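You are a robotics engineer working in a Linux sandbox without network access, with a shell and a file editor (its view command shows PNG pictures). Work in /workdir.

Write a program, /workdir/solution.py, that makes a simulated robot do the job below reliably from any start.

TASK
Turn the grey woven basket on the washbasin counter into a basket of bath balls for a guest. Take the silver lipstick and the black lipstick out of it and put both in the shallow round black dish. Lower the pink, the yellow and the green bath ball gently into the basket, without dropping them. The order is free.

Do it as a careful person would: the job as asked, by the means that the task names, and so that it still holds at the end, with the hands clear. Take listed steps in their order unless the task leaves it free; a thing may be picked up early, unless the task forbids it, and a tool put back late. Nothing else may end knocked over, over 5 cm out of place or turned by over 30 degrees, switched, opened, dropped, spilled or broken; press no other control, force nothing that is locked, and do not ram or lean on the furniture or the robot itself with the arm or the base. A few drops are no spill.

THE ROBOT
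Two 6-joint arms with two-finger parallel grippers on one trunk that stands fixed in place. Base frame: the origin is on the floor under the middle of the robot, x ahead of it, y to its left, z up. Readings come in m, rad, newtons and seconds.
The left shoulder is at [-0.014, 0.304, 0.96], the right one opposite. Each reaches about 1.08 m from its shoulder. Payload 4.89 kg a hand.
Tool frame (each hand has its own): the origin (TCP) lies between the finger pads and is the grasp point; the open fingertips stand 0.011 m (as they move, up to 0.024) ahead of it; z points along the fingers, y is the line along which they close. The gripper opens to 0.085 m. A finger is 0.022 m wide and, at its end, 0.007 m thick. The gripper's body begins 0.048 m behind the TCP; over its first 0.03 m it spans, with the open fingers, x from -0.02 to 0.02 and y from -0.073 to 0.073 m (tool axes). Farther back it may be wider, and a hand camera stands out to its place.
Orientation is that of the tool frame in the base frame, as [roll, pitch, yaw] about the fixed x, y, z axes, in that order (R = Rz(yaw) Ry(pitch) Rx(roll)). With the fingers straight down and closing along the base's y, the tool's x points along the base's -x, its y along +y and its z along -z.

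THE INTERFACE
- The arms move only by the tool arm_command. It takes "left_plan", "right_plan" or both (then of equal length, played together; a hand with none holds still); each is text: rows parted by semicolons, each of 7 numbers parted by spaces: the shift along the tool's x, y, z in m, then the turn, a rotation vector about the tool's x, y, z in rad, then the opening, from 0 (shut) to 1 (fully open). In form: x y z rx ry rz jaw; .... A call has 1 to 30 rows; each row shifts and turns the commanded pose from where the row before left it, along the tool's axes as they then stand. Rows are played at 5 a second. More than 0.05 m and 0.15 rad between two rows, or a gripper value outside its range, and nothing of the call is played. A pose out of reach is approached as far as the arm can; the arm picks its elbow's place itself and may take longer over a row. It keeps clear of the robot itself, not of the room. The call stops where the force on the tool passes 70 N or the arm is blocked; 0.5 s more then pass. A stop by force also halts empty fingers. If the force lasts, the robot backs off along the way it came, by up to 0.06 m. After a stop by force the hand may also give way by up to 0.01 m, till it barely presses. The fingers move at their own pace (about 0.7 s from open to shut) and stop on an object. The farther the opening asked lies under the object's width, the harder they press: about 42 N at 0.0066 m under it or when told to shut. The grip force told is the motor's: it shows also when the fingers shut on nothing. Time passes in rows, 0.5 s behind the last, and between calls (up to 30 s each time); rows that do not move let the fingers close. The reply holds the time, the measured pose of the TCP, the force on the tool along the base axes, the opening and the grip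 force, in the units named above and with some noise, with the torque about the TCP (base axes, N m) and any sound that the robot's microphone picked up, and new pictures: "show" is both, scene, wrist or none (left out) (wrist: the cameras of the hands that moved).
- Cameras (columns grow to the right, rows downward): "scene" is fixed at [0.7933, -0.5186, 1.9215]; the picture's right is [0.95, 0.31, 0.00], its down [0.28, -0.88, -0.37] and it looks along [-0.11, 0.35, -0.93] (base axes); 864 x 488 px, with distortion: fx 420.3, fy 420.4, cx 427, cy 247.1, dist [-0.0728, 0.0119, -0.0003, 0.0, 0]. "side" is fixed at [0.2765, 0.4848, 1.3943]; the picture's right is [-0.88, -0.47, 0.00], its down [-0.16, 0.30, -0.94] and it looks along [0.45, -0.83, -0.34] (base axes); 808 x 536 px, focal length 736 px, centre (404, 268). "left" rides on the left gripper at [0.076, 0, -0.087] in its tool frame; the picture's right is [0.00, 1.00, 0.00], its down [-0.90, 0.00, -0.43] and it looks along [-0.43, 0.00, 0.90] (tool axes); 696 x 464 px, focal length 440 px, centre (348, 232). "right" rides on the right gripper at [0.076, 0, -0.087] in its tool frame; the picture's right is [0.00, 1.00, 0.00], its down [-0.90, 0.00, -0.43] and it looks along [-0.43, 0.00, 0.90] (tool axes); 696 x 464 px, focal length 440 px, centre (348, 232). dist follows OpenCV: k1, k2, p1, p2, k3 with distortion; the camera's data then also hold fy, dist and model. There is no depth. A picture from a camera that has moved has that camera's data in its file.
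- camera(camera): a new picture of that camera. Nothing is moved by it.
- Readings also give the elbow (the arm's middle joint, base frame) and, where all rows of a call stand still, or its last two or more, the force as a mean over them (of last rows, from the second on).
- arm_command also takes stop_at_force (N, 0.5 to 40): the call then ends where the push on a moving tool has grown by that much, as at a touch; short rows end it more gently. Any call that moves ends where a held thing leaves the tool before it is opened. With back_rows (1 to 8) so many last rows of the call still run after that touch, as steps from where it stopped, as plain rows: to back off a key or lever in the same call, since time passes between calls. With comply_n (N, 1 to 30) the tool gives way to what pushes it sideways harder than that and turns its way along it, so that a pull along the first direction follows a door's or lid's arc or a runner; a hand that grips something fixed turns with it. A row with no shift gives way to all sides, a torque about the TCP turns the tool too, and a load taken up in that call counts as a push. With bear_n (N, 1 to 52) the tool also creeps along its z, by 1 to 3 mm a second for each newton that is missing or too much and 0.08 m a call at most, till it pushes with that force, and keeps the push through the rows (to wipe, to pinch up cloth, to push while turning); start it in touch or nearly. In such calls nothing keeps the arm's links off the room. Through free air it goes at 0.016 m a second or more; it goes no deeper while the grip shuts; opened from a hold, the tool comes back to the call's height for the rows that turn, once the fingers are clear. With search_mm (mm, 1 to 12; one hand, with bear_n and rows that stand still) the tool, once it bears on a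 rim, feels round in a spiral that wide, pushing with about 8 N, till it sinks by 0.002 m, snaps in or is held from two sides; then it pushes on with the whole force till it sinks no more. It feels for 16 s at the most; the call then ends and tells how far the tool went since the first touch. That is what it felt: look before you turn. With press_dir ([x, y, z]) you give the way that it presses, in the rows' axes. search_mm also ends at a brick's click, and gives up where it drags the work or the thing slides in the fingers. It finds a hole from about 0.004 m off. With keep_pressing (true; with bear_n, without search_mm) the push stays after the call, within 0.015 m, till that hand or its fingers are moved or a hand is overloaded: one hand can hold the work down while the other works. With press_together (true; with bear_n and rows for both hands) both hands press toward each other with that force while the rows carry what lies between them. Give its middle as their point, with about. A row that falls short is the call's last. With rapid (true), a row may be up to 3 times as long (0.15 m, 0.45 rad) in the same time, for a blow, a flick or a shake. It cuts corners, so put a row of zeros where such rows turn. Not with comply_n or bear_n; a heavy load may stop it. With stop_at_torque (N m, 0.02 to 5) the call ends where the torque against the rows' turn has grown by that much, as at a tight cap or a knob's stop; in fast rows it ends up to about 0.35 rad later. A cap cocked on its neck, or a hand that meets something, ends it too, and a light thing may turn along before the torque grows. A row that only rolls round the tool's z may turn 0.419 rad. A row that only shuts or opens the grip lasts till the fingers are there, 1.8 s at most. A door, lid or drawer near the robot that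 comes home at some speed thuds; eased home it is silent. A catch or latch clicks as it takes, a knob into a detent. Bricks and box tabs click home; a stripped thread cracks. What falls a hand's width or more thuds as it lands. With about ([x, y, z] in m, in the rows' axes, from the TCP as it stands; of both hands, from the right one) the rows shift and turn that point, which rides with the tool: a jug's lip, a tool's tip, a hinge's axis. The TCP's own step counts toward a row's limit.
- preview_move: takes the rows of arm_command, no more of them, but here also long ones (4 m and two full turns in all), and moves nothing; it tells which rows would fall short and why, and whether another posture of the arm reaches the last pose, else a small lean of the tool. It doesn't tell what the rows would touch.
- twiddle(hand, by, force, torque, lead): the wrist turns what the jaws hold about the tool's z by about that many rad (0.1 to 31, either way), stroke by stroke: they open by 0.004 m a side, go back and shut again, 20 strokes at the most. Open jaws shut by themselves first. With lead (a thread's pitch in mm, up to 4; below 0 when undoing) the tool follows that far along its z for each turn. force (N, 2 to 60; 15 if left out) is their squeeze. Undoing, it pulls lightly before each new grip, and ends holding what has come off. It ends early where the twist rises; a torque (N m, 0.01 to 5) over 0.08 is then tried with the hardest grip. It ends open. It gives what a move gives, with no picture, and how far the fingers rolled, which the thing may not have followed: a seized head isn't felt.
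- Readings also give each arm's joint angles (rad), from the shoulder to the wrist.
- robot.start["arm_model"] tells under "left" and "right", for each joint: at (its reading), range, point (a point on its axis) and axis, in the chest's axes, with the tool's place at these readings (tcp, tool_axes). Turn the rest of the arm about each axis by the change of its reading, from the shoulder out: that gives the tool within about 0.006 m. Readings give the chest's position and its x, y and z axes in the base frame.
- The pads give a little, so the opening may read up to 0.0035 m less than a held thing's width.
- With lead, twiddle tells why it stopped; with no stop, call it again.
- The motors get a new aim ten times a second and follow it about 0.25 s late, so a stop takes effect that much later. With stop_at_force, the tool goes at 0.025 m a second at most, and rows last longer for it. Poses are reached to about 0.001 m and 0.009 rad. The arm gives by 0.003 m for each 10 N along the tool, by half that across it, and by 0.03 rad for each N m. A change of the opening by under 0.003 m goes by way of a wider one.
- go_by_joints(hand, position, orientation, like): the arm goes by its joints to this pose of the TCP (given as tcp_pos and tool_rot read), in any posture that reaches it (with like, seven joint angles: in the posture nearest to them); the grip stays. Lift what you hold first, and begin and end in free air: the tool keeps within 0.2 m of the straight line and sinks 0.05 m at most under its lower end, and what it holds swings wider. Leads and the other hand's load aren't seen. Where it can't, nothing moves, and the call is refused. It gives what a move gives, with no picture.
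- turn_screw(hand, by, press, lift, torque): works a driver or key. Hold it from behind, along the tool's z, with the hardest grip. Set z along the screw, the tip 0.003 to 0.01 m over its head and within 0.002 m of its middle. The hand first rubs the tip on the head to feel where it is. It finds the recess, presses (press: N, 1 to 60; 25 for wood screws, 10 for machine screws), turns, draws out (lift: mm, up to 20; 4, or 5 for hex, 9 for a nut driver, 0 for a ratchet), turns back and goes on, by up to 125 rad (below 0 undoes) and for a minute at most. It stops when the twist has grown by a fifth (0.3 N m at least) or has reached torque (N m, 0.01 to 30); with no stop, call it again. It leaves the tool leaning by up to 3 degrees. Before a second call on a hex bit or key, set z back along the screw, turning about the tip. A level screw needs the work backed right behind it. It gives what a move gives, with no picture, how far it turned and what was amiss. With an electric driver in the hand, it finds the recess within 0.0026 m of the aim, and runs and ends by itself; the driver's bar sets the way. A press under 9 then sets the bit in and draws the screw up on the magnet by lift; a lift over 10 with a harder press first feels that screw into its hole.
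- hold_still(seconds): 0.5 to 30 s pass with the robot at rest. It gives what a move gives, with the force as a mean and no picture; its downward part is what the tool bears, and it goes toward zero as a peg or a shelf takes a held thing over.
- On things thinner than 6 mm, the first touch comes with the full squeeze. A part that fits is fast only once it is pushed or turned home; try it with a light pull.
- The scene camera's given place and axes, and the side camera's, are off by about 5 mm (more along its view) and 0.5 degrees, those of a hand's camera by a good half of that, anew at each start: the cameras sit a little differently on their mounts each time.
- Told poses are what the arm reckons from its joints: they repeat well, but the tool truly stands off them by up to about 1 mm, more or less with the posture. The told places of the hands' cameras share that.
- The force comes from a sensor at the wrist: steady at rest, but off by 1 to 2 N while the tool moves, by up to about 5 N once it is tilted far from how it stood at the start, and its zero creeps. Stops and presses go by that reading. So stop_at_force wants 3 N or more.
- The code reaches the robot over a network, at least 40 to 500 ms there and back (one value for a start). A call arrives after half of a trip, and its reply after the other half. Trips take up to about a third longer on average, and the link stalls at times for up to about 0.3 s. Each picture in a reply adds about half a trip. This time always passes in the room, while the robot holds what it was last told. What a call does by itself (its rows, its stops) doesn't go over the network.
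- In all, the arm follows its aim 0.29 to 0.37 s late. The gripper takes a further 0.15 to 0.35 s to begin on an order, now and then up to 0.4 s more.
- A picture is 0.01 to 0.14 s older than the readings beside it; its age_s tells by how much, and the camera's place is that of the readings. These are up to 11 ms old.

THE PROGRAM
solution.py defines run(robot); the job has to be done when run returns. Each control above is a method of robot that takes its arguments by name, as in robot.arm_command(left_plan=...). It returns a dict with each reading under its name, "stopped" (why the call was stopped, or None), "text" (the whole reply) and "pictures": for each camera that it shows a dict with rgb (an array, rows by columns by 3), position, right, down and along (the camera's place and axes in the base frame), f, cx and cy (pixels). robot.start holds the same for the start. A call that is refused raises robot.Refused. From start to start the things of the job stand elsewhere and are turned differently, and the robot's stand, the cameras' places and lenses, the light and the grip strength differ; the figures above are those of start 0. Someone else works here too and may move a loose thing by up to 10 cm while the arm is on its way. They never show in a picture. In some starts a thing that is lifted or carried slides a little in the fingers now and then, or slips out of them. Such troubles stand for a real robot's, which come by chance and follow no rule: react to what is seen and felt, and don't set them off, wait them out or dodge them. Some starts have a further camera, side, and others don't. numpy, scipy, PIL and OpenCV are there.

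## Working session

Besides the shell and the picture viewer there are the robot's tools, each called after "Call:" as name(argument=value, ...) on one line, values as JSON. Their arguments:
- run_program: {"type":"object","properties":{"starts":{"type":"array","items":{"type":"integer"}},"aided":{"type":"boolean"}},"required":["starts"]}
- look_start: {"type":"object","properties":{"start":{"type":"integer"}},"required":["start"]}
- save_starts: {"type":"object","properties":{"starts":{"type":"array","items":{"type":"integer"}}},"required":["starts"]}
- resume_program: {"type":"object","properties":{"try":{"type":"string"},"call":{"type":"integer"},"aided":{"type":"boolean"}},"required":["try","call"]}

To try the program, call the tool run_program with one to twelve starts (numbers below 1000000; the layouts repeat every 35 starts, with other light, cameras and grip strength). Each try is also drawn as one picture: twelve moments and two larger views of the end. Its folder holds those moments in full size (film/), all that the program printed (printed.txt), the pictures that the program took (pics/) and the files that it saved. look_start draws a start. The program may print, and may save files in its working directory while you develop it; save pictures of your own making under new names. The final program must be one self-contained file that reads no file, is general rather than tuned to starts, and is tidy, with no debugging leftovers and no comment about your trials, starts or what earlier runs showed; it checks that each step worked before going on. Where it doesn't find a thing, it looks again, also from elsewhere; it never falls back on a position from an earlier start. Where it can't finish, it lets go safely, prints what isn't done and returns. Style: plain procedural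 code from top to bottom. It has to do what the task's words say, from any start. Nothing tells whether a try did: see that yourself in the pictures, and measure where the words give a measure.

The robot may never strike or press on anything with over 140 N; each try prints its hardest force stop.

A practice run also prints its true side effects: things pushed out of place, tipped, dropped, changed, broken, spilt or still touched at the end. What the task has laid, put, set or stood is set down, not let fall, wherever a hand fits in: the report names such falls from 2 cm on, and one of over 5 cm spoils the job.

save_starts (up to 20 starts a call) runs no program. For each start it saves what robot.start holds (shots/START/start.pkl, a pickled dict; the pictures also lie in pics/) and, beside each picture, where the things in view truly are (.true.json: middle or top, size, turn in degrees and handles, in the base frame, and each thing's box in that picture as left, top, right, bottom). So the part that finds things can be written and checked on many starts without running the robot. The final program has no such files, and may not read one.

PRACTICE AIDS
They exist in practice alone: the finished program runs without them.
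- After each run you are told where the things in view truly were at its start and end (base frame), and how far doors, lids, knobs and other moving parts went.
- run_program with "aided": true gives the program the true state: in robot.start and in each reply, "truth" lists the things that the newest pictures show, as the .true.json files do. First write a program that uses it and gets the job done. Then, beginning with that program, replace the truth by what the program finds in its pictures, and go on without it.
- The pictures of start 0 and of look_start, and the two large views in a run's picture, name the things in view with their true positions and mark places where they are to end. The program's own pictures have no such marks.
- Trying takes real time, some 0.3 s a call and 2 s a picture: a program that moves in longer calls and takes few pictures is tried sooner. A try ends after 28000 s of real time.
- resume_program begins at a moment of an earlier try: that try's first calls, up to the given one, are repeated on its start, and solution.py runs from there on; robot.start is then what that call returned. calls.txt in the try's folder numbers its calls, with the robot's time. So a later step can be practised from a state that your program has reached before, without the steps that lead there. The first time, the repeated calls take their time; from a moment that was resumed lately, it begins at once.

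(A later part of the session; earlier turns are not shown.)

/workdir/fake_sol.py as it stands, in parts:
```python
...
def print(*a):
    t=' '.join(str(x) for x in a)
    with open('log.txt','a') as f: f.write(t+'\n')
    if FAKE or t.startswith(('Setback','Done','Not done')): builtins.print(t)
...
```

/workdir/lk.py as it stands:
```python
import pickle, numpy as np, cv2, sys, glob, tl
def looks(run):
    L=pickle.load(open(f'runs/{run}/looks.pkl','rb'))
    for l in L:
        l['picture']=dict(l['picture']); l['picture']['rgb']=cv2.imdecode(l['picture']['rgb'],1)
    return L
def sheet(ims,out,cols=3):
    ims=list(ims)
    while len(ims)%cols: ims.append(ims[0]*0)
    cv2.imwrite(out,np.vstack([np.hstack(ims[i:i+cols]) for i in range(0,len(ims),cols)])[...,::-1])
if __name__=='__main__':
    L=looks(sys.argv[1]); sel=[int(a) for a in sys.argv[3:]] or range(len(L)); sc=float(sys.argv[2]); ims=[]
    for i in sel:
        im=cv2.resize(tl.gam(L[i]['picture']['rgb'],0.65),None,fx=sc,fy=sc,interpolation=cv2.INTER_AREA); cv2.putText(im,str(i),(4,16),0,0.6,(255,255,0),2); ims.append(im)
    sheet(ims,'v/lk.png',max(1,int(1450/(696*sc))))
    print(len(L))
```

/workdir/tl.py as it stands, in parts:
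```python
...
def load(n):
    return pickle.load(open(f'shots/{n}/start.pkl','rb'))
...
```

```bash
cd /workdir && cat > bl.py <<'EOF'
# ball spots in the basket over the looks of a run (truth), with the steps between
import pickle, sys, numpy as np, re
for run in sys.argv[1:]:
    L=pickle.load(open(run+'/looks.pkl','rb')); prev=None; out=[]
    steps={}; cur=''
    for l in open(run+'/log.txt'):
        if l.startswith('=='): cur=l.split()[1]
        m=re.search(r'saw\[(\d+)\]',l)
        if m: steps[int(m[1])]=cur
    for i,l in enumerate(L):
        T=l['truth'] or []; b=[t for t in T if 'woven' in t.get('name','')]
        if not b or i not in steps: continue
        b=b[0]; a=np.radians(b['yaw']); R=np.array([[np.cos(a),np.sin(a)],[-np.sin(a),np.cos(a)]])
        s=[(*(R@(np.array(t['centre'][:2])-b['centre'][:2])*1e3).round().astype(int).tolist(),round((t['centre'][2]-.878)*1e3)) for t in T if 'fizzer' in t.get('name','') and t['centre'][2]<.93]
        s=sorted(x for x in s if abs(x[0])<50 and abs(x[1])<45)
        if s and (prev is None or len(s)!=len(prev) or np.abs(np.subtract(s,prev)).max()>2): out.append('%s:%s'%(steps[i][:5],str(s).replace(' ',''))); prev=s
    print(run[5:],*out)
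EOF
python bl.py runs/013_start*; grep -A14 'plan_push right \[0.796 ' runs/013_start3/log.txt | cut -c1-170
```

```text
013_start28 put_b:[(-24,5,0)] make_:[(-2,1,0)] make_:[(32,-19,0)] put_b:[(-28,-2,0),(32,-18,0)] make_:[(-28,-2,0),(35,-25,0)] put_b:[(-33,-5,0),(17,20,9),(35,-25,0)] shift:[(-34,-4,0),(12,19,0),(35,-25,0)]
013_start3 put_b:[(0,0,0)] make_:[(22,-15,0)] make_:[(32,-22,0)] put_b:[(-23,-16,0),(32,-22,0)] put_b:[(-23,-16,0),(13,26,0),(32,-22,0)]
013_start33 put_b:[(-1,-1,0)] make_:[(-21,-23,0)] make_:[(-32,-25,0)] put_b:[(-32,-23,0),(-6,23,0)] make_:[(-32,-24,0),(-24,26,0)] make_:[(-32,-24,0),(-29,26,0)] put_b:[(-33,-26,0),(-30,26,0),(26,12,0)]
013_start4 put_b:[(0,0,0)] make_:[(28,-14,0)] make_:[(34,-23,0)] put_b:[(-24,-15,0),(34,-23,0)] put_b:[(-25,-15,0),(16,17,11),(34,-26,0)]
    plan_push right [0.796  0.0757 0.9099] lean 8 cost 8.90   0.8s
#97 t184.6 cpu29 arm r [0.7954, 0.0755, 0.9829] [172.0, 0.0, 144.0] F [-0.1, 0.7, -0.5] w 0.0 
#98 t188.2 cpu29 arm r [0.7954, 0.0755, 0.9138] [172.0, 0.0, 144.0] F [-0.4, 0.7, 0.3] w 0.0 
#99 t189.4 cpu29 arm r [0.7954, 0.0757, 0.91] [172.0, 0.0, 144.0] F [-0.3, 0.5, 0.9] w 0.0 
#100 t193.2 cpu29 arm r [0.7689, 0.039, 0.9102] [172.0, 0.0, 144.0] F [0.8, 1.5, 1.4] w 0.0 
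#101 t194.1 cpu29 arm r [0.7705, 0.0407, 0.9093] [172.0, 0.0, 144.0] F [-0.1, -0.1, 0.0] w 0.0 
#102 t195.7 cpu29 arm r [0.7703, 0.0408, 0.9395] [172.0, 0.0, 144.0] F [0.1, 0.2, -1.2] w 0.0 
#103 t197.1 cpu29 arm r [0.7704, 0.0404, 0.9833] [172.0, 0.0, 144.0] F [-0.1, 1.6, -0.6] w 0.0 
#104 t200.7 cpu29 arm r [0.7802, 0.0048, 1.0304] [-164.0, -14.0, 56.0] F [-1.2, 0.4, -0.2] w 0.0 
#105 camera right
    saw[21] s 1 di 3 s 1 b 1 bk 1 b 1 b 1 s 1 s 1 posts 2   0.3s
    freedom 435  0s
    plan_push right [0.7779 0.0514 0.8982] lean 0 cost 8.15   1.2s
== make_room 
#106 t206.2 cpu31 arm r [0.7776, 0.0514, 0.9827] [180.0, -0.0, 146.0] F [-0.5, 0.8, 0.8] w 0.0 
```

Call:
run_program(starts=[40,41,42,43,44,45,46,47,48,49], aided=true)

```text
start 40: the program ran to its end; ended at 250 s after 131 calls; force stops 0; side effects: none; picture: runs/014_start40/film.png
truly, at the start (base frame, m): lipstick middle [0.854, -0.324, 0.887], turned -5.0 degrees; ring dish middle [0.956, -0.473, 0.912], turned -135.0 degrees; lipstick middle [0.872, -0.375, 0.887], turned -5.0 degrees; bath fizzer middle [0.862, -0.201, 0.874], turned -51.0 degrees; woven basket middle [0.837, -0.344, 0.894], turned -15.0 degrees; bath fizzer middle [0.75, -0.212, 0.874], turned -135.0 degrees; bath fizzer middle [0.704, -0.271, 0.874], turned 3.0 degrees
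truly, at the end (base frame, m): lipstick middle [0.947, -0.456, 0.888], turned -126.0 degrees; ring dish middle [0.956, -0.473, 0.912], turned -135.0 degrees; lipstick middle [0.977, -0.467, 0.888], turned -30.0 degrees; bath fizzer middle [0.858, -0.326, 0.887], turned -29.0 degrees; woven basket middle [0.835, -0.349, 0.894], turned -16.0 degrees; bath fizzer middle [0.861, -0.382, 0.878], turned -102.0 degrees; bath fizzer middle [0.815, -0.363, 0.878], turned 6.0 degrees
truly, parts that move: spray trigger turns from 0 (shut) to 22 (open) degrees: -0 at the start, -0 to -0 on the way, -0 at the end; soap dispenser pump slides from 0 (shut) to 14 (open) mm: -0 at the start, -0 to -0 on the way, -0 at the end
Done: the lipsticks are in the dish, the balls in the basket.

start 41: the program ran to its end; ended at 295 s after 140 calls; force stops 0; side effects: none; picture: runs/014_start41/film.png
truly, at the start (base frame, m): lipstick middle [0.827, -0.267, 0.887], turned -35.0 degrees; ring dish middle [0.92, -0.437, 0.912], turned -135.0 degrees; bath fizzer middle [0.749, -0.112, 0.874], turned 125.0 degrees; woven basket middle [0.802, -0.276, 0.894], turned -45.0 degrees; bath fizzer middle [0.685, -0.152, 0.874], turned 134.0 degrees; bath fizzer middle [0.651, -0.248, 0.874], turned 78.0 degrees
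truly, at the end (base frame, m): lipstick middle [0.922, -0.415, 0.888], turned -97.0 degrees; ring dish middle [0.92, -0.437, 0.912], turned -135.0 degrees; lipstick middle [0.903, -0.45, 0.888], turned -70.0 degrees; bath fizzer middle [0.77, -0.286, 0.878], turned 150.0 degrees; woven basket middle [0.799, -0.278, 0.894], turned -44.0 degrees; bath fizzer middle [0.83, -0.282, 0.878], turned 111.0 degrees; bath fizzer middle [0.792, -0.237, 0.878], turned 145.0 degrees
truly, parts that move: spray trigger turns from 0 (shut) to 22 (open) degrees: -0 at the start, -0 to -0 on the way, -0 at the end; soap dispenser pump slides from 0 (shut) to 14 (open) mm: -0 at the start, -0 to -0 on the way, -0 at the end; first aid tin lid turns from 0 (shut) to 100 (open) degrees: -0 at the start, -0 to -0 on the way, -0 at the end
Setback: the fingers met something on the way down
Done: the lipsticks are in the dish, the balls in the basket.

start 42: the program ran to its end; ended at 264 s after 143 calls; force stops 0; side effects: none; picture: runs/014_start42/film.png
truly, at the start (base frame, m): lipstick middle [0.439, -0.831, 0.887], turned -81.0 degrees; ring dish middle [0.391, -0.96, 0.912], turned 180.0 degrees; lipstick middle [0.395, -0.86, 0.887], turned -81.0 degrees; bath fizzer middle [0.499, -0.597, 0.874], turned -100.0 degrees; woven basket middle [0.416, -0.818, 0.894], turned -91.0 degrees; bath fizzer middle [0.43, -0.63, 0.874], turned 180.0 degrees; bath fizzer middle [0.333, -0.605, 0.874], turned -136.0 degrees; room spray bottle middle [0.583, -0.654, 1.179], turned 110.0 degrees; spray trigger middle [0.608, -0.645, 1.238], turned to -0.0 degrees (shut 0.0, open 22.0); scent refill box middle [0.578, -0.715, 1.169], turned -174.0 degrees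; candle glass middle [0.708, -0.648, 1.117], turned 180.0 degrees
truly, at the end (base frame, m): lipstick middle [0.39, -0.937, 0.888], turned -159.0 degrees; ring dish middle [0.391, -0.96, 0.912], turned 180.0 degrees; lipstick middle [0.413, -0.96, 0.888], turned -71.0 degrees; bath fizzer middle [0.434, -0.834, 0.886], turned -114.0 degrees; woven basket middle [0.411, -0.823, 0.894], turned -91.0 degrees; bath fizzer middle [0.393, -0.795, 0.878], turned -82.0 degrees; bath fizzer middle [0.385, -0.855, 0.878], turned -101.0 degrees; room spray bottle middle [0.583, -0.654, 1.179], turned 110.0 degrees; spray trigger middle [0.608, -0.645, 1.238], turned to -0.0 degrees (shut 0.0, open 22.0); scent refill box middle [0.578, -0.715, 1.169], turned -174.0 degrees; candle glass middle [0.708, -0.648, 1.117], turned 180.0 degrees
truly, parts that move: spray trigger turns from 0 (shut) to 22 (open) degrees: -0 at the start, -0 to -0 on the way, -0 at the end; soap dispenser pump slides from 0 (shut) to 14 (open) mm: -0 at the start, -0 to -0 on the way, -0 at the end; first aid tin lid turns from 0 (shut) to 100 (open) degrees: -0 at the start, -0 to -0 on the way, -0 at the end
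Setback: the grip missed
Done: the lipsticks are in the dish, the balls in the basket.

start 43: the program ran to its end; ended at 250 s after 136 calls; force stops 0; side effects: none; picture: runs/014_start43/film.png
truly, at the start (base frame, m): lipstick middle [0.829, -0.336, 0.887], turned -125.0 degrees; ring dish middle [0.92, -0.437, 0.912], turned -135.0 degrees; bath fizzer middle [0.742, -0.104, 0.874], turned 47.0 degrees; woven basket middle [0.82, -0.311, 0.894], turned -135.0 degrees; bath fizzer middle [0.736, -0.201, 0.874], turned -44.0 degrees; bath fizzer middle [0.69, -0.264, 0.874], turned 67.0 degrees; lipstick cap middle [0.776, -0.327, 0.904], turned -125.0 degrees
truly, at the end (base frame, m): lipstick middle [0.906, -0.39, 0.888], turned 116.0 degrees; ring dish middle [0.909, -0.409, 0.912], turned -134.0 degrees; lipstick middle [0.891, -0.419, 0.888], turned 111.0 degrees; bath fizzer middle [0.828, -0.337, 0.887], turned -59.0 degrees; woven basket middle [0.818, -0.31, 0.894], turned -136.0 degrees; bath fizzer middle [0.825, -0.282, 0.878], turned 36.0 degrees; bath fizzer middle [0.777, -0.315, 0.878], turned 56.0 degrees
truly, parts that move: spray trigger turns from 0 (shut) to 22 (open) degrees: -0 at the start, -0 to -0 on the way, -0 at the end; soap dispenser pump slides from 0 (shut) to 14 (open) mm: -0 at the start, -0 to -0 on the way, -0 at the end; first aid tin lid turns from 0 (shut) to 100 (open) degrees: -0 at the start, -0 to -0 on the way, -0 at the end
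Done: the lipsticks are in the dish, the balls in the basket.

start 44: the program ran to its end; ended at 265 s after 133 calls; force stops 0; side effects: none; picture: runs/014_start44/film.png
truly, at the start (base frame, m): lipstick middle [0.847, -0.328, 0.887], turned -35.0 degrees; ring dish middle [0.92, -0.437, 0.912], turned -135.0 degrees; lipstick middle [0.837, -0.38, 0.887], turned -35.0 degrees; bath fizzer middle [0.805, -0.155, 0.874], turned -129.0 degrees; woven basket middle [0.822, -0.336, 0.894], turned -45.0 degrees; bath fizzer middle [0.714, -0.177, 0.874], turned -135.0 degrees; bath fizzer middle [0.665, -0.225, 0.874], turned -132.0 degrees
truly, at the end (base frame, m): lipstick middle [0.921, -0.417, 0.888], turned -106.0 degrees; ring dish middle [0.92, -0.437, 0.912], turned -135.0 degrees; lipstick middle [0.903, -0.448, 0.888], turned -70.0 degrees; bath fizzer middle [0.84, -0.33, 0.878], turned -153.0 degrees; woven basket middle [0.821, -0.336, 0.894], turned -45.0 degrees; bath fizzer middle [0.79, -0.334, 0.878], turned -70.0 degrees; bath fizzer middle [0.827, -0.378, 0.878], turned -135.0 degrees
truly, parts that move: spray trigger turns from 0 (shut) to 22 (open) degrees: -0 at the start, -0 to -0 on the way, -0 at the end; soap dispenser pump slides from 0 (shut) to 14 (open) mm: -0 at the start, -0 to -0 on the way, -0 at the end
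Done: the lipsticks are in the dish, the balls in the basket.

start 45: the program ran to its end; ended at 292 s after 145 calls; force stops 0; side effects: none; picture: runs/014_start45/film.png
truly, at the start (base frame, m): lipstick middle [0.874, -0.102, 0.887], turned -80.0 degrees; ring dish middle [1.01, -0.109, 0.912], turned -90.0 degrees; lipstick middle [0.83, -0.132, 0.887], turned -80.0 degrees; bath fizzer middle [0.735, 0.018, 0.874], turned 42.0 degrees; woven basket middle [0.85, -0.09, 0.894], turned -90.0 degrees; bath fizzer middle [0.74, -0.063, 0.874], turned 13.0 degrees; bath fizzer middle [0.658, -0.105, 0.874], turned 117.0 degrees; first aid tin middle [0.662, 0.318, 1.111], turned -90.0 degrees; first aid tin lid middle [0.662, 0.318, 1.155], turned to -0.0 degrees (shut 0.0, open 100.0); candle glass middle [0.698, 0.208, 1.117], turned -90.0 degrees; toothpaste box middle [0.684, 0.414, 1.13], turned -87.0 degrees; green purge knob middle [0.639, 0.306, 1.352], turned to 0.0 degrees (shut 0.0, open 90.0); eucalyptus lotion bottle middle [0.765, 0.302, 1.159], turned -70.0 degrees; room spray bottle middle [0.704, 0.083, 1.179], turned -160.0 degrees; eucalyptus lotion bottle cap middle [0.765, 0.302, 1.237], turned -70.0 degrees; toilet roll middle [0.65, 0.608, 1.126], turned 110.0 degrees
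truly, at the end (base frame, m): lipstick middle [0.991, -0.108, 0.888], turned -45.0 degrees; ring dish middle [1.01, -0.109, 0.912], turned -90.0 degrees; lipstick middle [1.012, -0.088, 0.888], turned -75.0 degrees; bath fizzer middle [0.829, -0.107, 0.888], turned -64.0 degrees; woven basket middle [0.845, -0.09, 0.894], turned -91.0 degrees; bath fizzer middle [0.869, -0.125, 0.878], turned 10.0 degrees; bath fizzer middle [0.86, -0.069, 0.878], turned -161.0 degrees; first aid tin middle [0.662, 0.318, 1.111], turned -90.0 degrees; first aid tin lid middle [0.662, 0.318, 1.155], turned to -0.0 degrees (shut 0.0, open 100.0); candle glass middle [0.698, 0.208, 1.117], turned -90.0 degrees; toothpaste box middle [0.684, 0.414, 1.13], turned -87.0 degrees; green purge knob middle [0.639, 0.306, 1.352], turned to 0.0 degrees (shut 0.0, open 90.0); eucalyptus lotion bottle middle [0.765, 0.302, 1.159], turned -70.0 degrees; room spray bottle middle [0.704, 0.083, 1.179], turned -160.0 degrees; eucalyptus lotion bottle cap middle [0.765, 0.302, 1.237], turned -70.0 degrees; toilet roll middle [0.65, 0.608, 1.126], turned 110.0 degrees
truly, parts that move: first aid tin lid turns from 0 (shut) to 100 (open) degrees: -0 at the start, -0 to -0 on the way, -0 at the end; green purge knob turns from 0 (shut) to 90 (open) degrees: 0 at the start, 0 to 0 on the way, 0 at the end; soap dispenser pump slides from 0 (shut) to 14 (open) mm: -0 at the start, -0 to -0 on the way, -0 at the end
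Done: the lipsticks are in the dish, the balls in the basket.

start 46: the program ran to its end; ended at 311 s after 135 calls; force stops 0; side effects: none; picture: runs/014_start46/film.png
truly, at the start (base frame, m): lipstick middle [0.808, -0.287, 0.887], turned 39.0 degrees; ring dish middle [0.92, -0.437, 0.912], turned -135.0 degrees; lipstick middle [0.855, -0.311, 0.887], turned 39.0 degrees; bath fizzer middle [0.742, -0.105, 0.874], turned 143.0 degrees; woven basket middle [0.809, -0.314, 0.894], turned 29.0 degrees; bath fizzer middle [0.683, -0.158, 0.874], turned -147.0 degrees; bath fizzer middle [0.665, -0.262, 0.874], turned -125.0 degrees
truly, at the end (base frame, m): lipstick middle [0.91, -0.421, 0.888], turned -101.0 degrees; ring dish middle [0.92, -0.437, 0.912], turned -135.0 degrees; lipstick middle [0.94, -0.428, 0.888], turned -31.0 degrees; bath fizzer middle [0.806, -0.287, 0.887], turned -134.0 degrees; woven basket middle [0.811, -0.314, 0.894], turned 29.0 degrees; bath fizzer middle [0.799, -0.339, 0.878], turned -172.0 degrees; bath fizzer middle [0.849, -0.323, 0.878], turned -132.0 degrees
truly, parts that move: spray trigger turns from 0 (shut) to 22 (open) degrees: -0 at the start, -0 to -0 on the way, -0 at the end; soap dispenser pump slides from 0 (shut) to 14 (open) mm: -0 at the start, -0 to -0 on the way, -0 at the end; first aid tin lid turns from 0 (shut) to 100 (open) degrees: -0 at the start, -0 to -0 on the way, -0 at the end
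Done: the lipsticks are in the dish, the balls in the basket.

start 47: the program ran to its end; ended at 297 s after 157 calls; force stops 0; side effects: none; picture: runs/014_start47/film.png
truly, at the start (base frame, m): lipstick middle [0.806, -0.282, 0.887], turned 51.0 degrees; ring dish middle [0.92, -0.437, 0.912], turned -135.0 degrees; lipstick middle [0.858, -0.295, 0.887], turned 51.0 degrees; bath fizzer middle [0.808, -0.158, 0.874], turned 111.0 degrees; woven basket middle [0.813, -0.308, 0.894], turned 41.0 degrees; bath fizzer middle [0.714, -0.177, 0.874], turned -135.0 degrees; bath fizzer middle [0.702, -0.272, 0.874], turned 75.0 degrees
truly, at the end (base frame, m): lipstick middle [0.913, -0.421, 0.888], turned -121.0 degrees; ring dish middle [0.92, -0.437, 0.912], turned -135.0 degrees; lipstick middle [0.945, -0.439, 0.888], turned -26.0 degrees; bath fizzer middle [0.805, -0.282, 0.887], turned 171.0 degrees; woven basket middle [0.814, -0.308, 0.894], turned 41.0 degrees; bath fizzer middle [0.809, -0.338, 0.878], turned -177.0 degrees; bath fizzer middle [0.857, -0.305, 0.878], turned 88.0 degrees
truly, parts that move: spray trigger turns from 0 (shut) to 22 (open) degrees: -0 at the start, -0 to -0 on the way, -0 at the end; soap dispenser pump slides from 0 (shut) to 14 (open) mm: -0 at the start, -0 to -0 on the way, -0 at the end; basin tap lever turns from 0 (shut) to 25 (open) degrees: -0 at the start, -0 to -0 on the way, -0 at the end; basin tap heat collar turns from 45 (shut) to -45 (open) degrees: 0 at the start, 0 to 0 on the way, 0 at the end
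Done: the lipsticks are in the dish, the balls in the basket.

start 48: the program ran to its end; ended at 291 s after 134 calls; force stops 0; side effects: none; picture: runs/014_start48/film.png
truly, at the start (base frame, m): ring dish middle [0.896, -0.467, 0.912], turned 118.0 degrees; bath fizzer middle [0.778, -0.212, 0.874], turned -135.0 degrees; woven basket middle [0.801, -0.343, 0.894], turned -139.0 degrees; bath fizzer middle [0.714, -0.247, 0.874], turned -135.0 degrees; bath fizzer middle [0.659, -0.297, 0.874], turned -56.0 degrees; lipstick cap middle [0.756, -0.355, 0.904], turned -129.0 degrees
truly, at the end (base frame, m): lipstick middle [0.878, -0.475, 0.888], turned -132.0 degrees; ring dish middle [0.896, -0.467, 0.912], turned 118.0 degrees; lipstick middle [0.916, -0.457, 0.888], turned 13.0 degrees; bath fizzer middle [0.833, -0.344, 0.878], turned 92.0 degrees; woven basket middle [0.801, -0.342, 0.894], turned -140.0 degrees; bath fizzer middle [0.773, -0.345, 0.878], turned -26.0 degrees; bath fizzer middle [0.81, -0.3, 0.878], turned -66.0 degrees
truly, parts that move: spray trigger turns from 0 (shut) to 22 (open) degrees: -0 at the start, -0 to -0 on the way, -0 at the end; soap dispenser pump slides from 0 (shut) to 14 (open) mm: -0 at the start, -0 to -0 on the way, -0 at the end; first aid tin lid turns from 0 (shut) to 100 (open) degrees: -0 at the start, -0 to -0 on the way, -0 at the end
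Done: the lipsticks are in the dish, the balls in the basket.

start 49: the program ran to its end; ended at 361 s after 165 calls; force stops 0; side effects: none; picture: runs/014_start49/film.png
truly, at the start (base frame, m): lipstick middle [0.799, -0.344, 0.887], turned -27.0 degrees; ring dish middle [0.885, -0.473, 0.912], turned -135.0 degrees; lipstick middle [0.797, -0.397, 0.887], turned -27.0 degrees; bath fizzer middle [0.826, -0.253, 0.874], turned -102.0 degrees; woven basket middle [0.775, -0.356, 0.894], turned -37.0 degrees; bath fizzer middle [0.679, -0.212, 0.874], turned -135.0 degrees; bath fizzer middle [0.704, -0.148, 0.874], turned -133.0 degrees; basin tap lever middle [0.671, -0.733, 0.953], turned to -0.0 degrees (shut 0.0, open 25.0); lipstick cap middle [0.797, -0.397, 0.904], turned -27.0 degrees; soap dispenser pump middle [0.871, -0.602, 1.029], slid to -0.0 (shut 0.0, open 0.014); lipstick cap middle [0.799, -0.344, 0.904], turned -27.0 degrees; basin tap heat collar middle [0.685, -0.747, 0.936], turned to 0.0 degrees (shut 45.0, open -45.0); scent refill box middle [0.844, -0.167, 1.169], turned -129.0 degrees; worn soap middle [0.747, -0.655, 0.883], turned -123.0 degrees; room spray bottle middle [0.804, -0.121, 1.179], turned 155.0 degrees; spray trigger middle [0.815, -0.096, 1.238], turned to -0.0 degrees (shut 0.0, open 22.0)
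truly, at the end (base frame, m): lipstick middle [0.876, -0.455, 0.888], turned -107.0 degrees; ring dish middle [0.885, -0.473, 0.912], turned -135.0 degrees; lipstick middle [0.866, -0.483, 0.888], turned -69.0 degrees; bath fizzer middle [0.777, -0.388, 0.878], turned -148.0 degrees; woven basket middle [0.775, -0.356, 0.894], turned -37.0 degrees; bath fizzer middle [0.763, -0.315, 0.878], turned -149.0 degrees; bath fizzer middle [0.736, -0.359, 0.878], turned 93.0 degrees; basin tap lever middle [0.671, -0.733, 0.953], turned to -0.0 degrees (shut 0.0, open 25.0); soap dispenser pump middle [0.871, -0.602, 1.029], slid to -0.0 (shut 0.0, open 0.014); basin tap heat collar middle [0.685, -0.747, 0.936], turned to 0.0 degrees (shut 45.0, open -45.0); scent refill box middle [0.844, -0.167, 1.169], turned -129.0 degrees; room spray bottle middle [0.804, -0.121, 1.179], turned 155.0 degrees; worn soap middle [0.747, -0.655, 0.883], turned -123.0 degrees; lipstick cap middle [0.866, -0.483, 0.905], turned -69.0 degrees; spray trigger middle [0.815, -0.096, 1.238], turned to -0.0 degrees (shut 0.0, open 22.0); lipstick cap middle [0.876, -0.455, 0.905], turned -107.0 degrees
truly, parts that move: basin tap lever turns from 0 (shut) to 25 (open) degrees: -0 at the start, -0 to -0 on the way, -0 at the end; soap dispenser pump slides from 0 (shut) to 14 (open) mm: -0 at the start, -0 to -0 on the way, -0 at the end; basin tap heat collar turns from 45 (shut) to -45 (open) degrees: 0 at the start, 0 to 0 on the way, 0 at the end; spray trigger turns from 0 (shut) to 22 (open) degrees: -0 at the start, -0 to -0 on the way, -0 at the end; first aid tin lid turns from 0 (shut) to 100 (open) degrees: -0 at the start, -0 to -0 on the way, -0 at the end
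Setback: the grip missed
Setback: the things are not where they were
Done: the lipsticks are in the dish, the balls in the basket.
```

```bash
cd /workdir; cat > sb.py <<'EOF'
# context of each setback, with how the true things moved
import pickle, sys, numpy as np, re
for run in sys.argv[1:]:
    lines=open(run+'/log.txt').read().split('\n'); L=pickle.load(open(run+'/looks.pkl','rb'))
    for k,l in enumerate(lines):
        if l.startswith('Setback'):
            print(run,l)
            for x in lines[max(k-8,0):k-1]:
                if 'camera' not in x: print('  ',re.sub(r' cpu\d+','',x)[:150])
            i=[int(m[1]) for x in lines[:k] if (m:=re.search(r'saw\[(\d+)\]',x))][-1]
            for j in (i,i+1):
                if j<len(L): print('   truth',j,[(t['name'][:5],*np.round(t['centre'],3).tolist()) for t in L[j]['truth'] or [] if re.search('fizzer|lipstick$|woven|ring dish',t.get('name',''))])
EOF
python sb.py runs/014_start41 runs/014_start42 runs/014_start49 | sed "s/'//g"; python bl.py runs/014_start*
```

```text
runs/014_start41 Setback: the fingers met something on the way down
   #49 t99.0 arm r [0.6532, -0.2486, 0.9839] [180.0, -0.0, 105.0] F [0.0, -0.1, -0.7] w 0.07 
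       saw[13] di 4 b 1 bk 0 b 2 b 1 s 0 s 1 posts 1   0.4s
       basket_place right [ 0.802  -0.2758  0.8932] lean 0 cost 0.55 lift 0.0  0.2s
       plan_ball right [ 0.6518 -0.2477  0.8892] lean 0 cost 0.03   0.7s
   #51 t101.7 arm r [0.6524, -0.2479, 0.9837] [-180.0, -0.0, 105.0] F [0.1, -0.1, -0.5] w 0.07 
   #52 t105.9 arm r [0.6527, -0.2476, 0.9119] [-180.0, -0.0, 105.0] F [-1.1, -0.2, -0.5] w 0.07 [stopped in row 17 (right hand): the force on the tool c
   truth 13 [(ring , 0.92, -0.437, 0.912), (bath , 0.749, -0.112, 0.874), (woven, 0.802, -0.276, 0.894), (bath , 0.685, -0.152, 0.874), (bath , 0.651, -0.248, 0.874)]
   truth 14 [(lipst, 0.922, -0.415, 0.888), (ring , 0.92, -0.437, 0.912), (lipst, 0.903, -0.45, 0.888), (bath , 0.749, -0.112, 0.874), (woven, 0.802, -0.276, 0.894), (bath , 0.685, -0.152, 0.874), (bath , 0.697, -0.221, 0.874)]
runs/014_start42 Setback: the grip missed
       basket_place right [ 0.3997 -0.8053  0.9003] lean 18 cost 9.38 lift 8.0  0.2s
       plan_ball right [ 0.426  -0.6324  0.8885] lean 16 cost 0.08   0.4s
   #93 t169.6 arm r [0.4264, -0.6321, 0.9826] [164.0, 0.0, 135.0] F [1.6, 0.3, 0.2] w 0.0708 
   #94 t174.1 arm r [0.4267, -0.6324, 0.8926] [164.0, 0.0, 135.0] F [1.4, 0.2, 1.1] w 0.0708 
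   #95 t175.4 arm r [0.4258, -0.6321, 0.8882] [164.0, 0.0, 135.0] F [1.7, 0.6, 1.1] w 0.0708 
   #96 t177.3 arm r [0.4258, -0.6321, 0.8883] [164.0, 0.0, 135.0] F [1.3, 0.6, 0.6] w 0.0 
   #97 t179.1 arm r [0.4258, -0.6321, 0.8883] [164.0, 0.0, 135.0] F [1.4, 0.6, 0.6] w 0.0704 
   truth 20 [(lipst, 0.39, -0.937, 0.888), (ring , 0.391, -0.96, 0.912), (lipst, 0.413, -0.96, 0.888), (bath , 0.499, -0.597, 0.874), (woven, 0.411, -0.825, 0.894), (bath , 0.43, -0.63, 0.874), (bath , 0.388, -0.855, 0.878)]
   truth 21 [(lipst, 0.39, -0.937, 0.888), (ring , 0.391, -0.96, 0.912), (lipst, 0.413, -0.96, 0.888), (bath , 0.499, -0.597, 0.874), (woven, 0.411, -0.825, 0.894), (bath , 0.356, -0.604, 0.874), (bath , 0.388, -0.855, 0.878)]
runs/014_start49 Setback: the grip missed
       basket_place right [ 0.7746 -0.3551  0.8932] lean 0 cost 0.45 lift 0.0  0.2s
       plan_ball right [ 0.6785 -0.2121  0.8892] lean 0 cost 0.03   0.6s
   #55 t107.0 arm r [0.6781, -0.2129, 0.9828] [180.0, 0.0, 120.0] F [-0.1, 0.3, 0.0] w 0.0701 
   #56 t111.5 arm r [0.6785, -0.2127, 0.8935] [180.0, 0.0, 120.0] F [0.0, 0.3, 0.9] w 0.0701 
   #57 t113.0 arm r [0.6784, -0.2124, 0.8894] [180.0, 0.0, 120.0] F [0.0, 0.1, 0.7] w 0.0701 
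   #58 t115.3 arm r [0.6784, -0.2121, 0.8891] [180.0, -0.0, 120.0] F [-0.1, -0.1, 0.4] w 0.0 
   #59 t117.4 arm r [0.6784, -0.212, 0.8891] [180.0, -0.0, 120.0] F [0.1, 0.0, -0.1] w 0.0704 
   truth 15 [(lipst, 0.876, -0.455, 0.888), (ring , 0.885, -0.473, 0.912), (lipst, 0.866, -0.483, 0.888), (bath , 0.826, -0.253, 0.874), (woven, 0.775, -0.356, 0.894), (bath , 0.679, -0.212, 0.874), (bath , 0.704, -0.148, 0.874)]
   truth 16 [(lipst, 0.876, -0.455, 0.888), (ring , 0.885, -0.473, 0.912), (lipst, 0.866, -0.483, 0.888), (bath , 0.826, -0.253, 0.874), (woven, 0.775, -0.356, 0.894), (bath , 0.732, -0.247, 0.874), (bath , 0.704, -0.148, 0.874)]
runs/014_start49 Setback: the things are not where they were
       freedom 450  0s
       plan_push right [ 0.7995 -0.3707  0.9136] lean 18 cost 3.50   0.4s
   == make_room 
   #125 t260.8 arm r [0.7822, -0.3624, 1.0402] [-180.0, 0.0, 135.0] F [-0.2, 0.1, 0.4] w 0.0 
   #126 t262.9 arm r [0.799, -0.3711, 0.9832] [-172.0, 16.0, 164.0] F [-0.8, 0.5, 1.6] w 0.0 
       saw[27] s 2 di 3 s 1 b 1 bk 1 b 1 b 1 s 2 s 1 posts 2   0.3s
   truth 27 [(lipst, 0.876, -0.455, 0.888), (ring , 0.885, -0.473, 0.912), (lipst, 0.866, -0.483, 0.888), (bath , 0.826, -0.253, 0.874), (woven, 0.775, -0.356, 0.894), (bath , 0.763, -0.315, 0.878), (bath , 0.771, -0.367, 0.878)]
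   truth 28 [(lipst, 0.876, -0.455, 0.888), (ring , 0.885, -0.473, 0.912), (lipst, 0.866, -0.483, 0.888), (bath , 0.826, -0.253, 0.874), (woven, 0.775, -0.356, 0.894), (bath , 0.763, -0.315, 0.878), (bath , 0.771, -0.367, 0.878)]
014_start40 put_b:[(-1,-1,0)] make_:[(27,-20,0)] make_:[(34,-25,0)] put_b:[(-16,-19,0),(34,-25,0)] put_b:[(-15,-19,0),(16,28,9),(34,-25,0)]
014_start41 put_b:[(-1,1,0)] make_:[(-28,20,0)] make_:[(-35,25,0)] put_b:[(-35,25,0),(23,19,0)] put_b:[(-34,25,0),(-15,-26,0),(25,19,0)]
014_start42 put_b:[(0,-1,0)] make_:[(20,-15,0)] make_:[(30,-22,0)] put_b:[(-24,-14,0),(30,-23,0)] put_b:[(-28,-18,0),(11,23,8),(32,-25,0)]
014_start43 put_b:[(0,0,0)] make_:[(26,-21,0)] make_:[(32,-23,0)] put_b:[(-25,-15,0),(32,-23,0)] put_b:[(-24,-15,0),(12,26,9),(33,-25,0)]
014_start44 put_b:[(0,0,0)] make_:[(28,-20,0)] make_:[(33,-23,0)] put_b:[(-22,-16,0),(33,-23,0)] put_b:[(-23,-21,0),(9,18,0),(34,-25,0)]
014_start45 put_b:[(1,0,0)] make_:[(32,16,0)] make_:[(35,24,0)] put_b:[(-21,14,0),(35,24,0)] put_b:[(-21,15,0),(17,-16,10),(35,25,0)]
014_start46 put_b:[(0,-1,0)] make_:[(23,-24,0)] make_:[(28,-24,0)] put_b:[(-23,-17,0),(28,-24,0)] put_b:[(-23,-16,0),(9,26,9),(29,-26,0)]
014_start47 put_b:[(1,-1,0)] make_:[(27,-19,0)] make_:[(32,-23,0)] put_b:[(-23,-19,0),(32,-23,0)] put_b:[(-23,-19,0),(10,26,9),(34,-26,0)]
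014_start48 put_b:[(-1,-1,0)] make_:[(-28,-19,0)] make_:[(-33,-23,0)] put_b:[(-33,-23,0),(23,-15,0)] put_b:[(-34,-26,0),(-23,22,0),(23,-16,0)]
014_start49 put_b:[(-1,0,0)] make_:[(-29,20,0)] make_:[(-34,26,0)] put_b:[(-34,26,0),(3,-11,0)] make_:[(-34,26,0),(-29,-26,0)] put_b:[(-34,26,0),(-29,-26,0),(21,-24,0)]
```

```bash
cd /workdir && cat > sl.py <<'EOF'
# offset of held things from where the program believes them (tool frame, mm)
import pickle, sys, numpy as np, re, types
from scipy.spatial.transform import Rotation as R
for run in sys.argv[1:]:
    L=pickle.load(open(run+'/looks.pkl','rb')); out=[]
    for i,l in enumerate(L):
        s=pickle.loads(l['state']); ld=s.get('load')
        if not ld: continue
        h=s['hand']; p=np.array(l['reading'][h+'_tcp_pos']); T=R.from_euler('xyz',l['reading'][h+'_tool_rot']).as_matrix()
        c=ld.spheres[:,:3].mean(0); w=l['reading'][h+'_opening']
        cand=[t for t in l['truth'] or [] if re.search('fizzer' if ld.colour else 'lipstick$',t.get('name',''))]
        if not cand: continue
        t=min(cand,key=lambda t:np.linalg.norm(t['centre']-p-T@c)); d=((t['centre']-p)@T-c)*1e3
        if np.linalg.norm(d)<40: out.append('%s%d:%d,%d,%d%s'%('b' if ld.colour else 's',i,*d.round(),'/t%d'%t['tilt'] if not ld.colour and t.get('tilt',0)>2 else ''))
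    print(run[9:],*out)
EOF
python sl.py runs/011_start* runs/013_start* runs/014_start*
```

```text
start0 s4:1,-1,3 s5:0,-1,2 s8:2,0,3 s9:2,0,2 b12:-3,0,1 b19:-3,-1,-1 b22:-3,-1,0 b23:-7,0,3 b24:-7,-1,3
start1 s6:0,1,3 s7:0,1,2 s10:1,0,2 s11:1,0,2 b14:-1,0,-2 b22:-1,-1,-1 b25:-3,-1,1
start2 s5:-1,0,3 s6:-2,0,3 s9:1,0,3 s10:1,0,2 b13:-1,1,-2 b20:-3,-2,6 b25:-4,-1,0
start28 s6:0,0,4 s7:1,0,3 s10:1,1,3 s11:2,0,3 s14:-1,0,4 s15:-1,-1,4 b18:2,0,0 b27:4,-1,1 b37:0,-2,-1
start3 s6:1,0,4 s7:1,0,2 s10:0,-1,3 s11:0,-1,3 s14:2,-2,4 s15:2,0,3 b18:0,0,-1 b27:0,2,-1 b30:2,2,3
start33 s9:-2,0,3 s10:-1,0,2 s13:0,0,3 s14:0,0,3 s17:-3,0,2 s18:-3,0,2 b21:0,0,-1 b28:-1,2,0 b29:-2,2,-1 b30:-1,3,-1 b37:-1,-1,1 b38:-1,-2,1
start4 s8:1,0,2 s9:1,0,2 s12:2,0,2 s13:2,0,2 b16:0,0,-1 b23:-1,-1,0 b26:0,-1,-1
start40 s6:1,1,3 s7:2,0,2 s10:2,0,3 s11:2,0,2 b14:0,0,-2 b21:0,1,0 b24:0,-1,-2
start41 s6:1,0,3 s7:2,1,3 s10:1,-1,3 s11:1,-1,3 b16:0,1,-1 b23:-1,1,-1 b26:-1,2,0
start42 s6:0,-1,2 s7:0,0,2 s10:0,0,3 s11:0,1,2 b14:-1,0,-1 b23:0,2,-1 b26:0,-2,0
start43 s7:1,0,3 s8:1,0,2 s11:1,0,2 s12:1,0,2 b15:-2,0,-1 b23:-1,1,-1 b26:-1,0,-1
start44 s5:2,0,2 s6:2,0,2 s9:2,1,3 s10:2,0,2 b13:0,0,-1 b22:0,2,-1 b25:0,-1,-2
start45 s3:2,-2,2 s4:2,-1,2 s7:2,-1,3 s8:2,0,3 s11:3,-2,1 s12:4,-2,1 b15:0,-2,-2 b22:0,1,-2 b25:0,-3,0
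start46 s7:3,0,2 s8:1,0,2 s11:1,0,2 s12:1,0,3 b15:0,0,-1 b22:-1,-2,-1 b25:-1,1,0
start47 s17:-2,-2,3 s18:-1,-2,2 s21:-1,-1,3 s22:-1,-1,4 b25:-1,-2,-2 b32:-1,-3,-3 b35:0,-1,-1
start48 s6:0,0,3 s7:0,-1,2 s10:-1,0,2 s11:-1,0,3 b14:0,0,-1 b21:-1,2,-1 b24:0,-2,-1
start49 s8:2,0,3 s9:1,1,3 s12:1,0,3 s13:0,0,2 b18:0,0,-2 b25:-1,-1,-1 b32:1,0,-2
```

```bash
cd /workdir && grep -v '^#' runs/014_start47/log.txt | cut -c1-110 | head -22; python ev.py runs/013* runs/014* 2>&1 | tail -12; python lk.py runs/014_start47 0.45 1 2 3 4 5 6
```

```text
== survey
    saw[1] s 2 di 3 s 52 b 1 bk 1 b 1 b 2 s 2 s 52 posts 4 MISSING ['lipstick']  1.0s
    saw[2] s 1 di 3 s 53 b 1 bk 1 b 1 b 2 s 1 s 53 posts 3 MISSING ['lipstick']  0.4s
    saw[3] s 1 di 2 s 53 b 1 bk 1 b 1 b 2 s 53 s 1 posts 2 MISSING ['lipstick']  0.3s
    saw[4] s 1 di 1 s 53 b 1 bk 1 b 1 b 2 s 53 s 1 posts 1 MISSING ['lipstick']  0.3s
    saw[5] s 1 di 1 s 54 b 3 bk 1 b 2 b 1 s 1 s 54 posts 1 MISSING ['lipstick']  0.4s
    saw[6] s 1 di 1 s 54 b 3 bk 1 b 2 b 1 s 54 s 1 posts 1 MISSING ['lipstick']  0.4s
    saw[7] s 1 di 1 s 54 b 2 bk 1 b 1 b 1 s 1 s 54 posts 1 MISSING ['lipstick']  0.4s
    saw[8] s 1 di 1 s 53 b 2 bk 1 b 2 b 2 s 1 s 53 posts 1 MISSING ['lipstick']  0.4s
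    saw[9] s 1 di 2 s 53 b 2 bk 1 b 2 b 2 s 53 s 1 posts 1 MISSING ['lipstick']  0.4s
    saw[10] s 2 di 2 s 55 b 2 bk 1 b 3 b 1 s 2 s 55 posts 1 MISSING ['lipstick']  0.3s
    saw[11] s 1 di 2 s 53 b 2 bk 0 b 3 b 1 s 1 s 53 posts 1 MISSING ['lipstick']  0.4s
    saw[12] s 1 di 2 s 53 b 2 bk 0 b 3 b 1 s 53 s 1 posts 1 MISSING ['lipstick']  0.4s
    saw[13] s 1 di 2 s 53 b 2 bk 0 b 3 b 1 posts 1 MISSING ['lipstick']  0.4s
    saw[14] s 0 di 2 s 53 b 3 bk 0 b 2 b 1 s 0 s 53 posts 1 MISSING ['lipstick']  0.4s
    saw[15] s 0 di 2 s 53 b 3 bk 0 b 2 b 1 s 53 s 0 posts 2 MISSING ['lipstick']  0.4s
    freedom 450  2s
== pick_up plan_stick
    plan_stick right [ 0.8093 -0.2849  0.9276] lean 18 cost 1.70   1.0s
    saw[16] s 1 di 2 s 0 b 2 bk 1 b 2 b 1 s 1 s 0 posts 2   0.4s
    plan_stick right [ 0.8097 -0.2851  0.9276] lean 18 cost 1.26   1.4s
== put_stick
014_start44 1 dish 6.4 h 1.29
014_start45 26 ballin 5.2 h 1.14
014_start47 37 ballin 5.8 h 1.29
014_start48 2 stick 54.2 h 1.15
014_start48 8 dish 5.1 h 1.07
basket 248 pct [1.4 2.5 4.3] mean(radial,x,y | x,y,z) [-0.3  0.3 -0.1] sd [1.1 1.1 1.1]
dish 180 pct [2.4 4.2 6.8] mean(radial,x,y | x,y,z) [ 0.1 -0.8 -0. ] sd [2.2 1.9 1.8]
ball 300 pct [1.4 2.6 4.3] mean(radial,x,y | x,y,z) [-0.1  0.   0. ] sd [1.2 1.2 1.1]
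ballin 281 pct [1.4 2.5 9. ] mean(radial,x,y | x,y,z) [-0.4  0.3 -0.1] sd [1.5 1.4 1.4]
stick 272 pct [  1.2   2.3 143.6] mean(radial,x,y | x,y,z) [-0.8  0.3  0.6] sd [8.5 3.4 8.7]
held 45 pct [0. 0. 0.] mean(radial,x,y | x,y,z) [-0.   0.1 -1. ] sd [0.9 1.1 1. ]
nominal 45 pct [0. 0. 0.] mean(radial,x,y | x,y,z) [-0.   0.1 -1. ] sd [0.9 1.1 1. ]Traceback (most recent call last):
  File "/workdir/lk.py", line 12, in <module>
    L=looks(sys.argv[1]); sel=[int(a) for a in sys.argv[3:]] or range(len(L)); sc=float(sys.argv[2]); ims=[]
  File "/workdir/lk.py", line 3, in looks
    L=pickle.load(open(f'runs/{run}/looks.pkl','rb'))
                  ~~~~^^^^^^^^^^^^^^^^^^^^^^^^^^^^^^
FileNotFoundError: [Errno 2] No such file or directory: 'runs/runs/014_start47/looks.pkl'
```

View /workdir/v/lk.png

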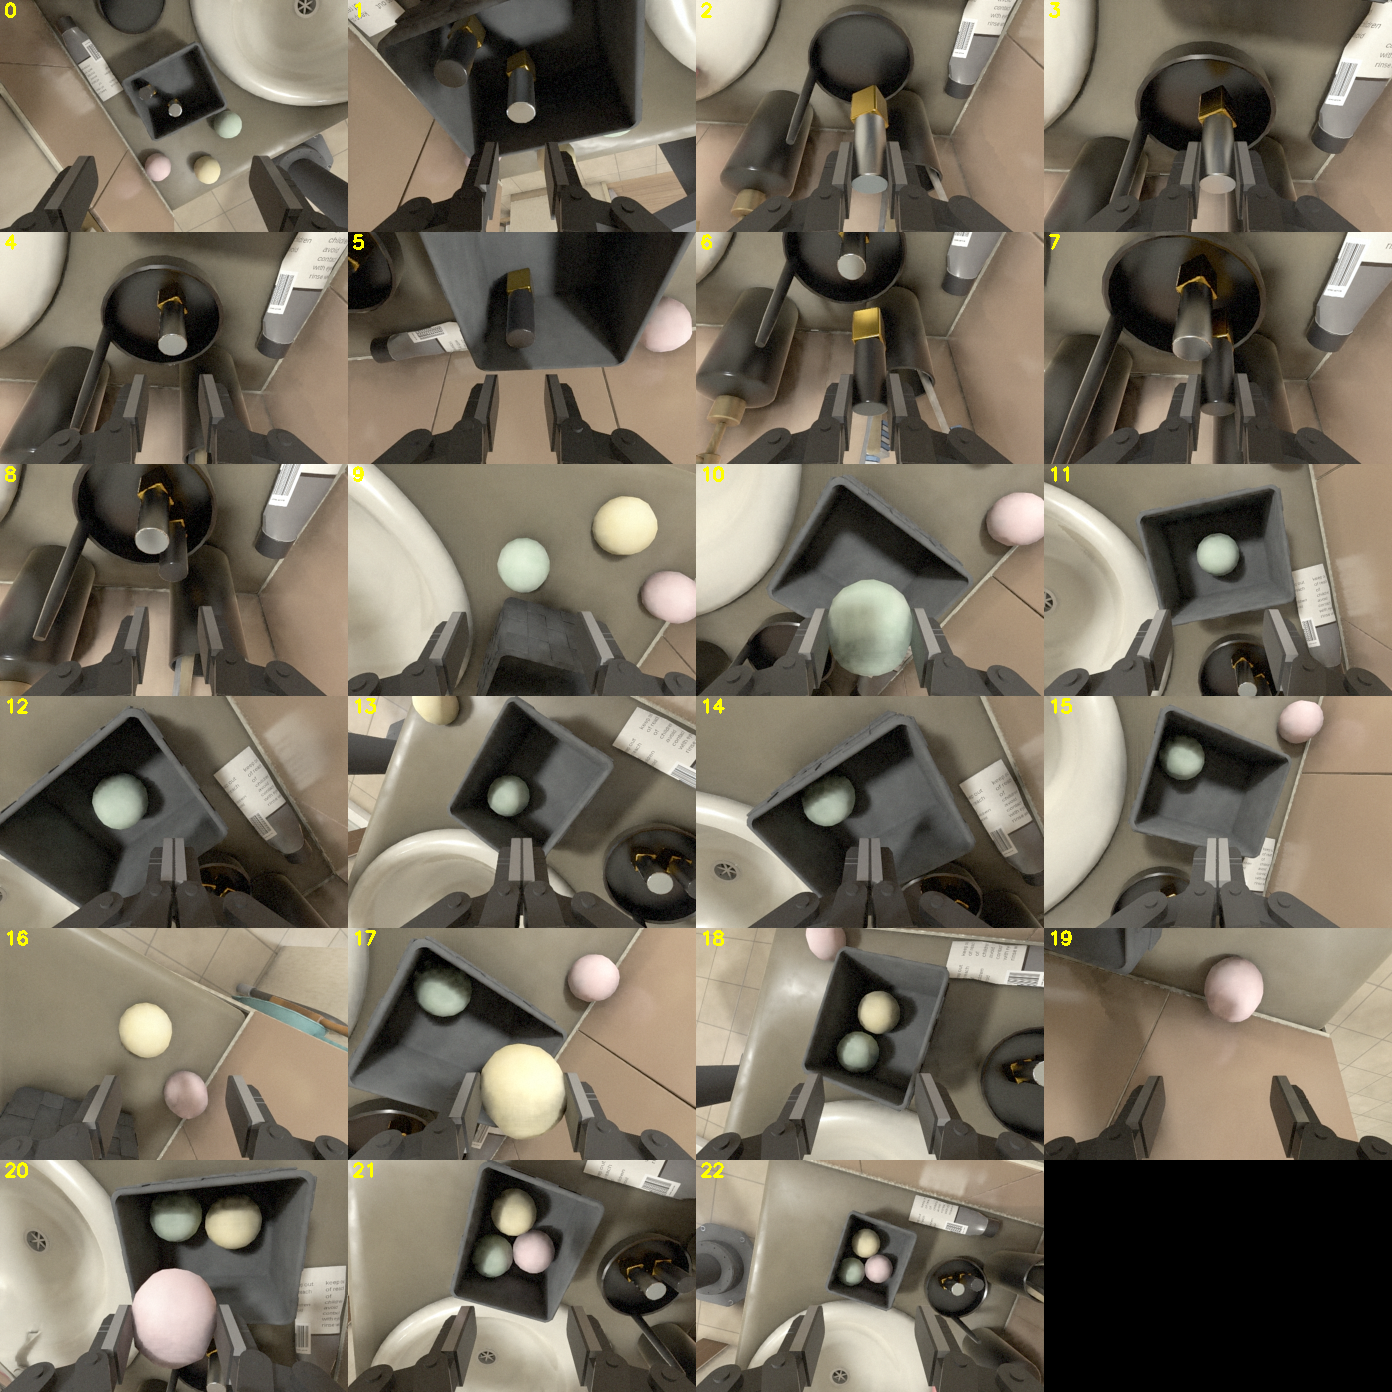

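```bash
cd /workdir && python lk.py 014_start47 0.55 1 2 5 8 11 16 && python ev.py runs/013* runs/014* 2>&1 | grep -v '^basket\|^dish\|^ball\|^held\|^nomin' | grep stick | head -20
```

```text
38
014_start43 10 stick 143.6 h 1.06
014_start48 2 stick 54.2 h 1.15
stick 272 pct [  1.2   2.3 143.6] mean(radial,x,y | x,y,z) [-0.8  0.3  0.6] sd [8.5 3.4 8.7]
```

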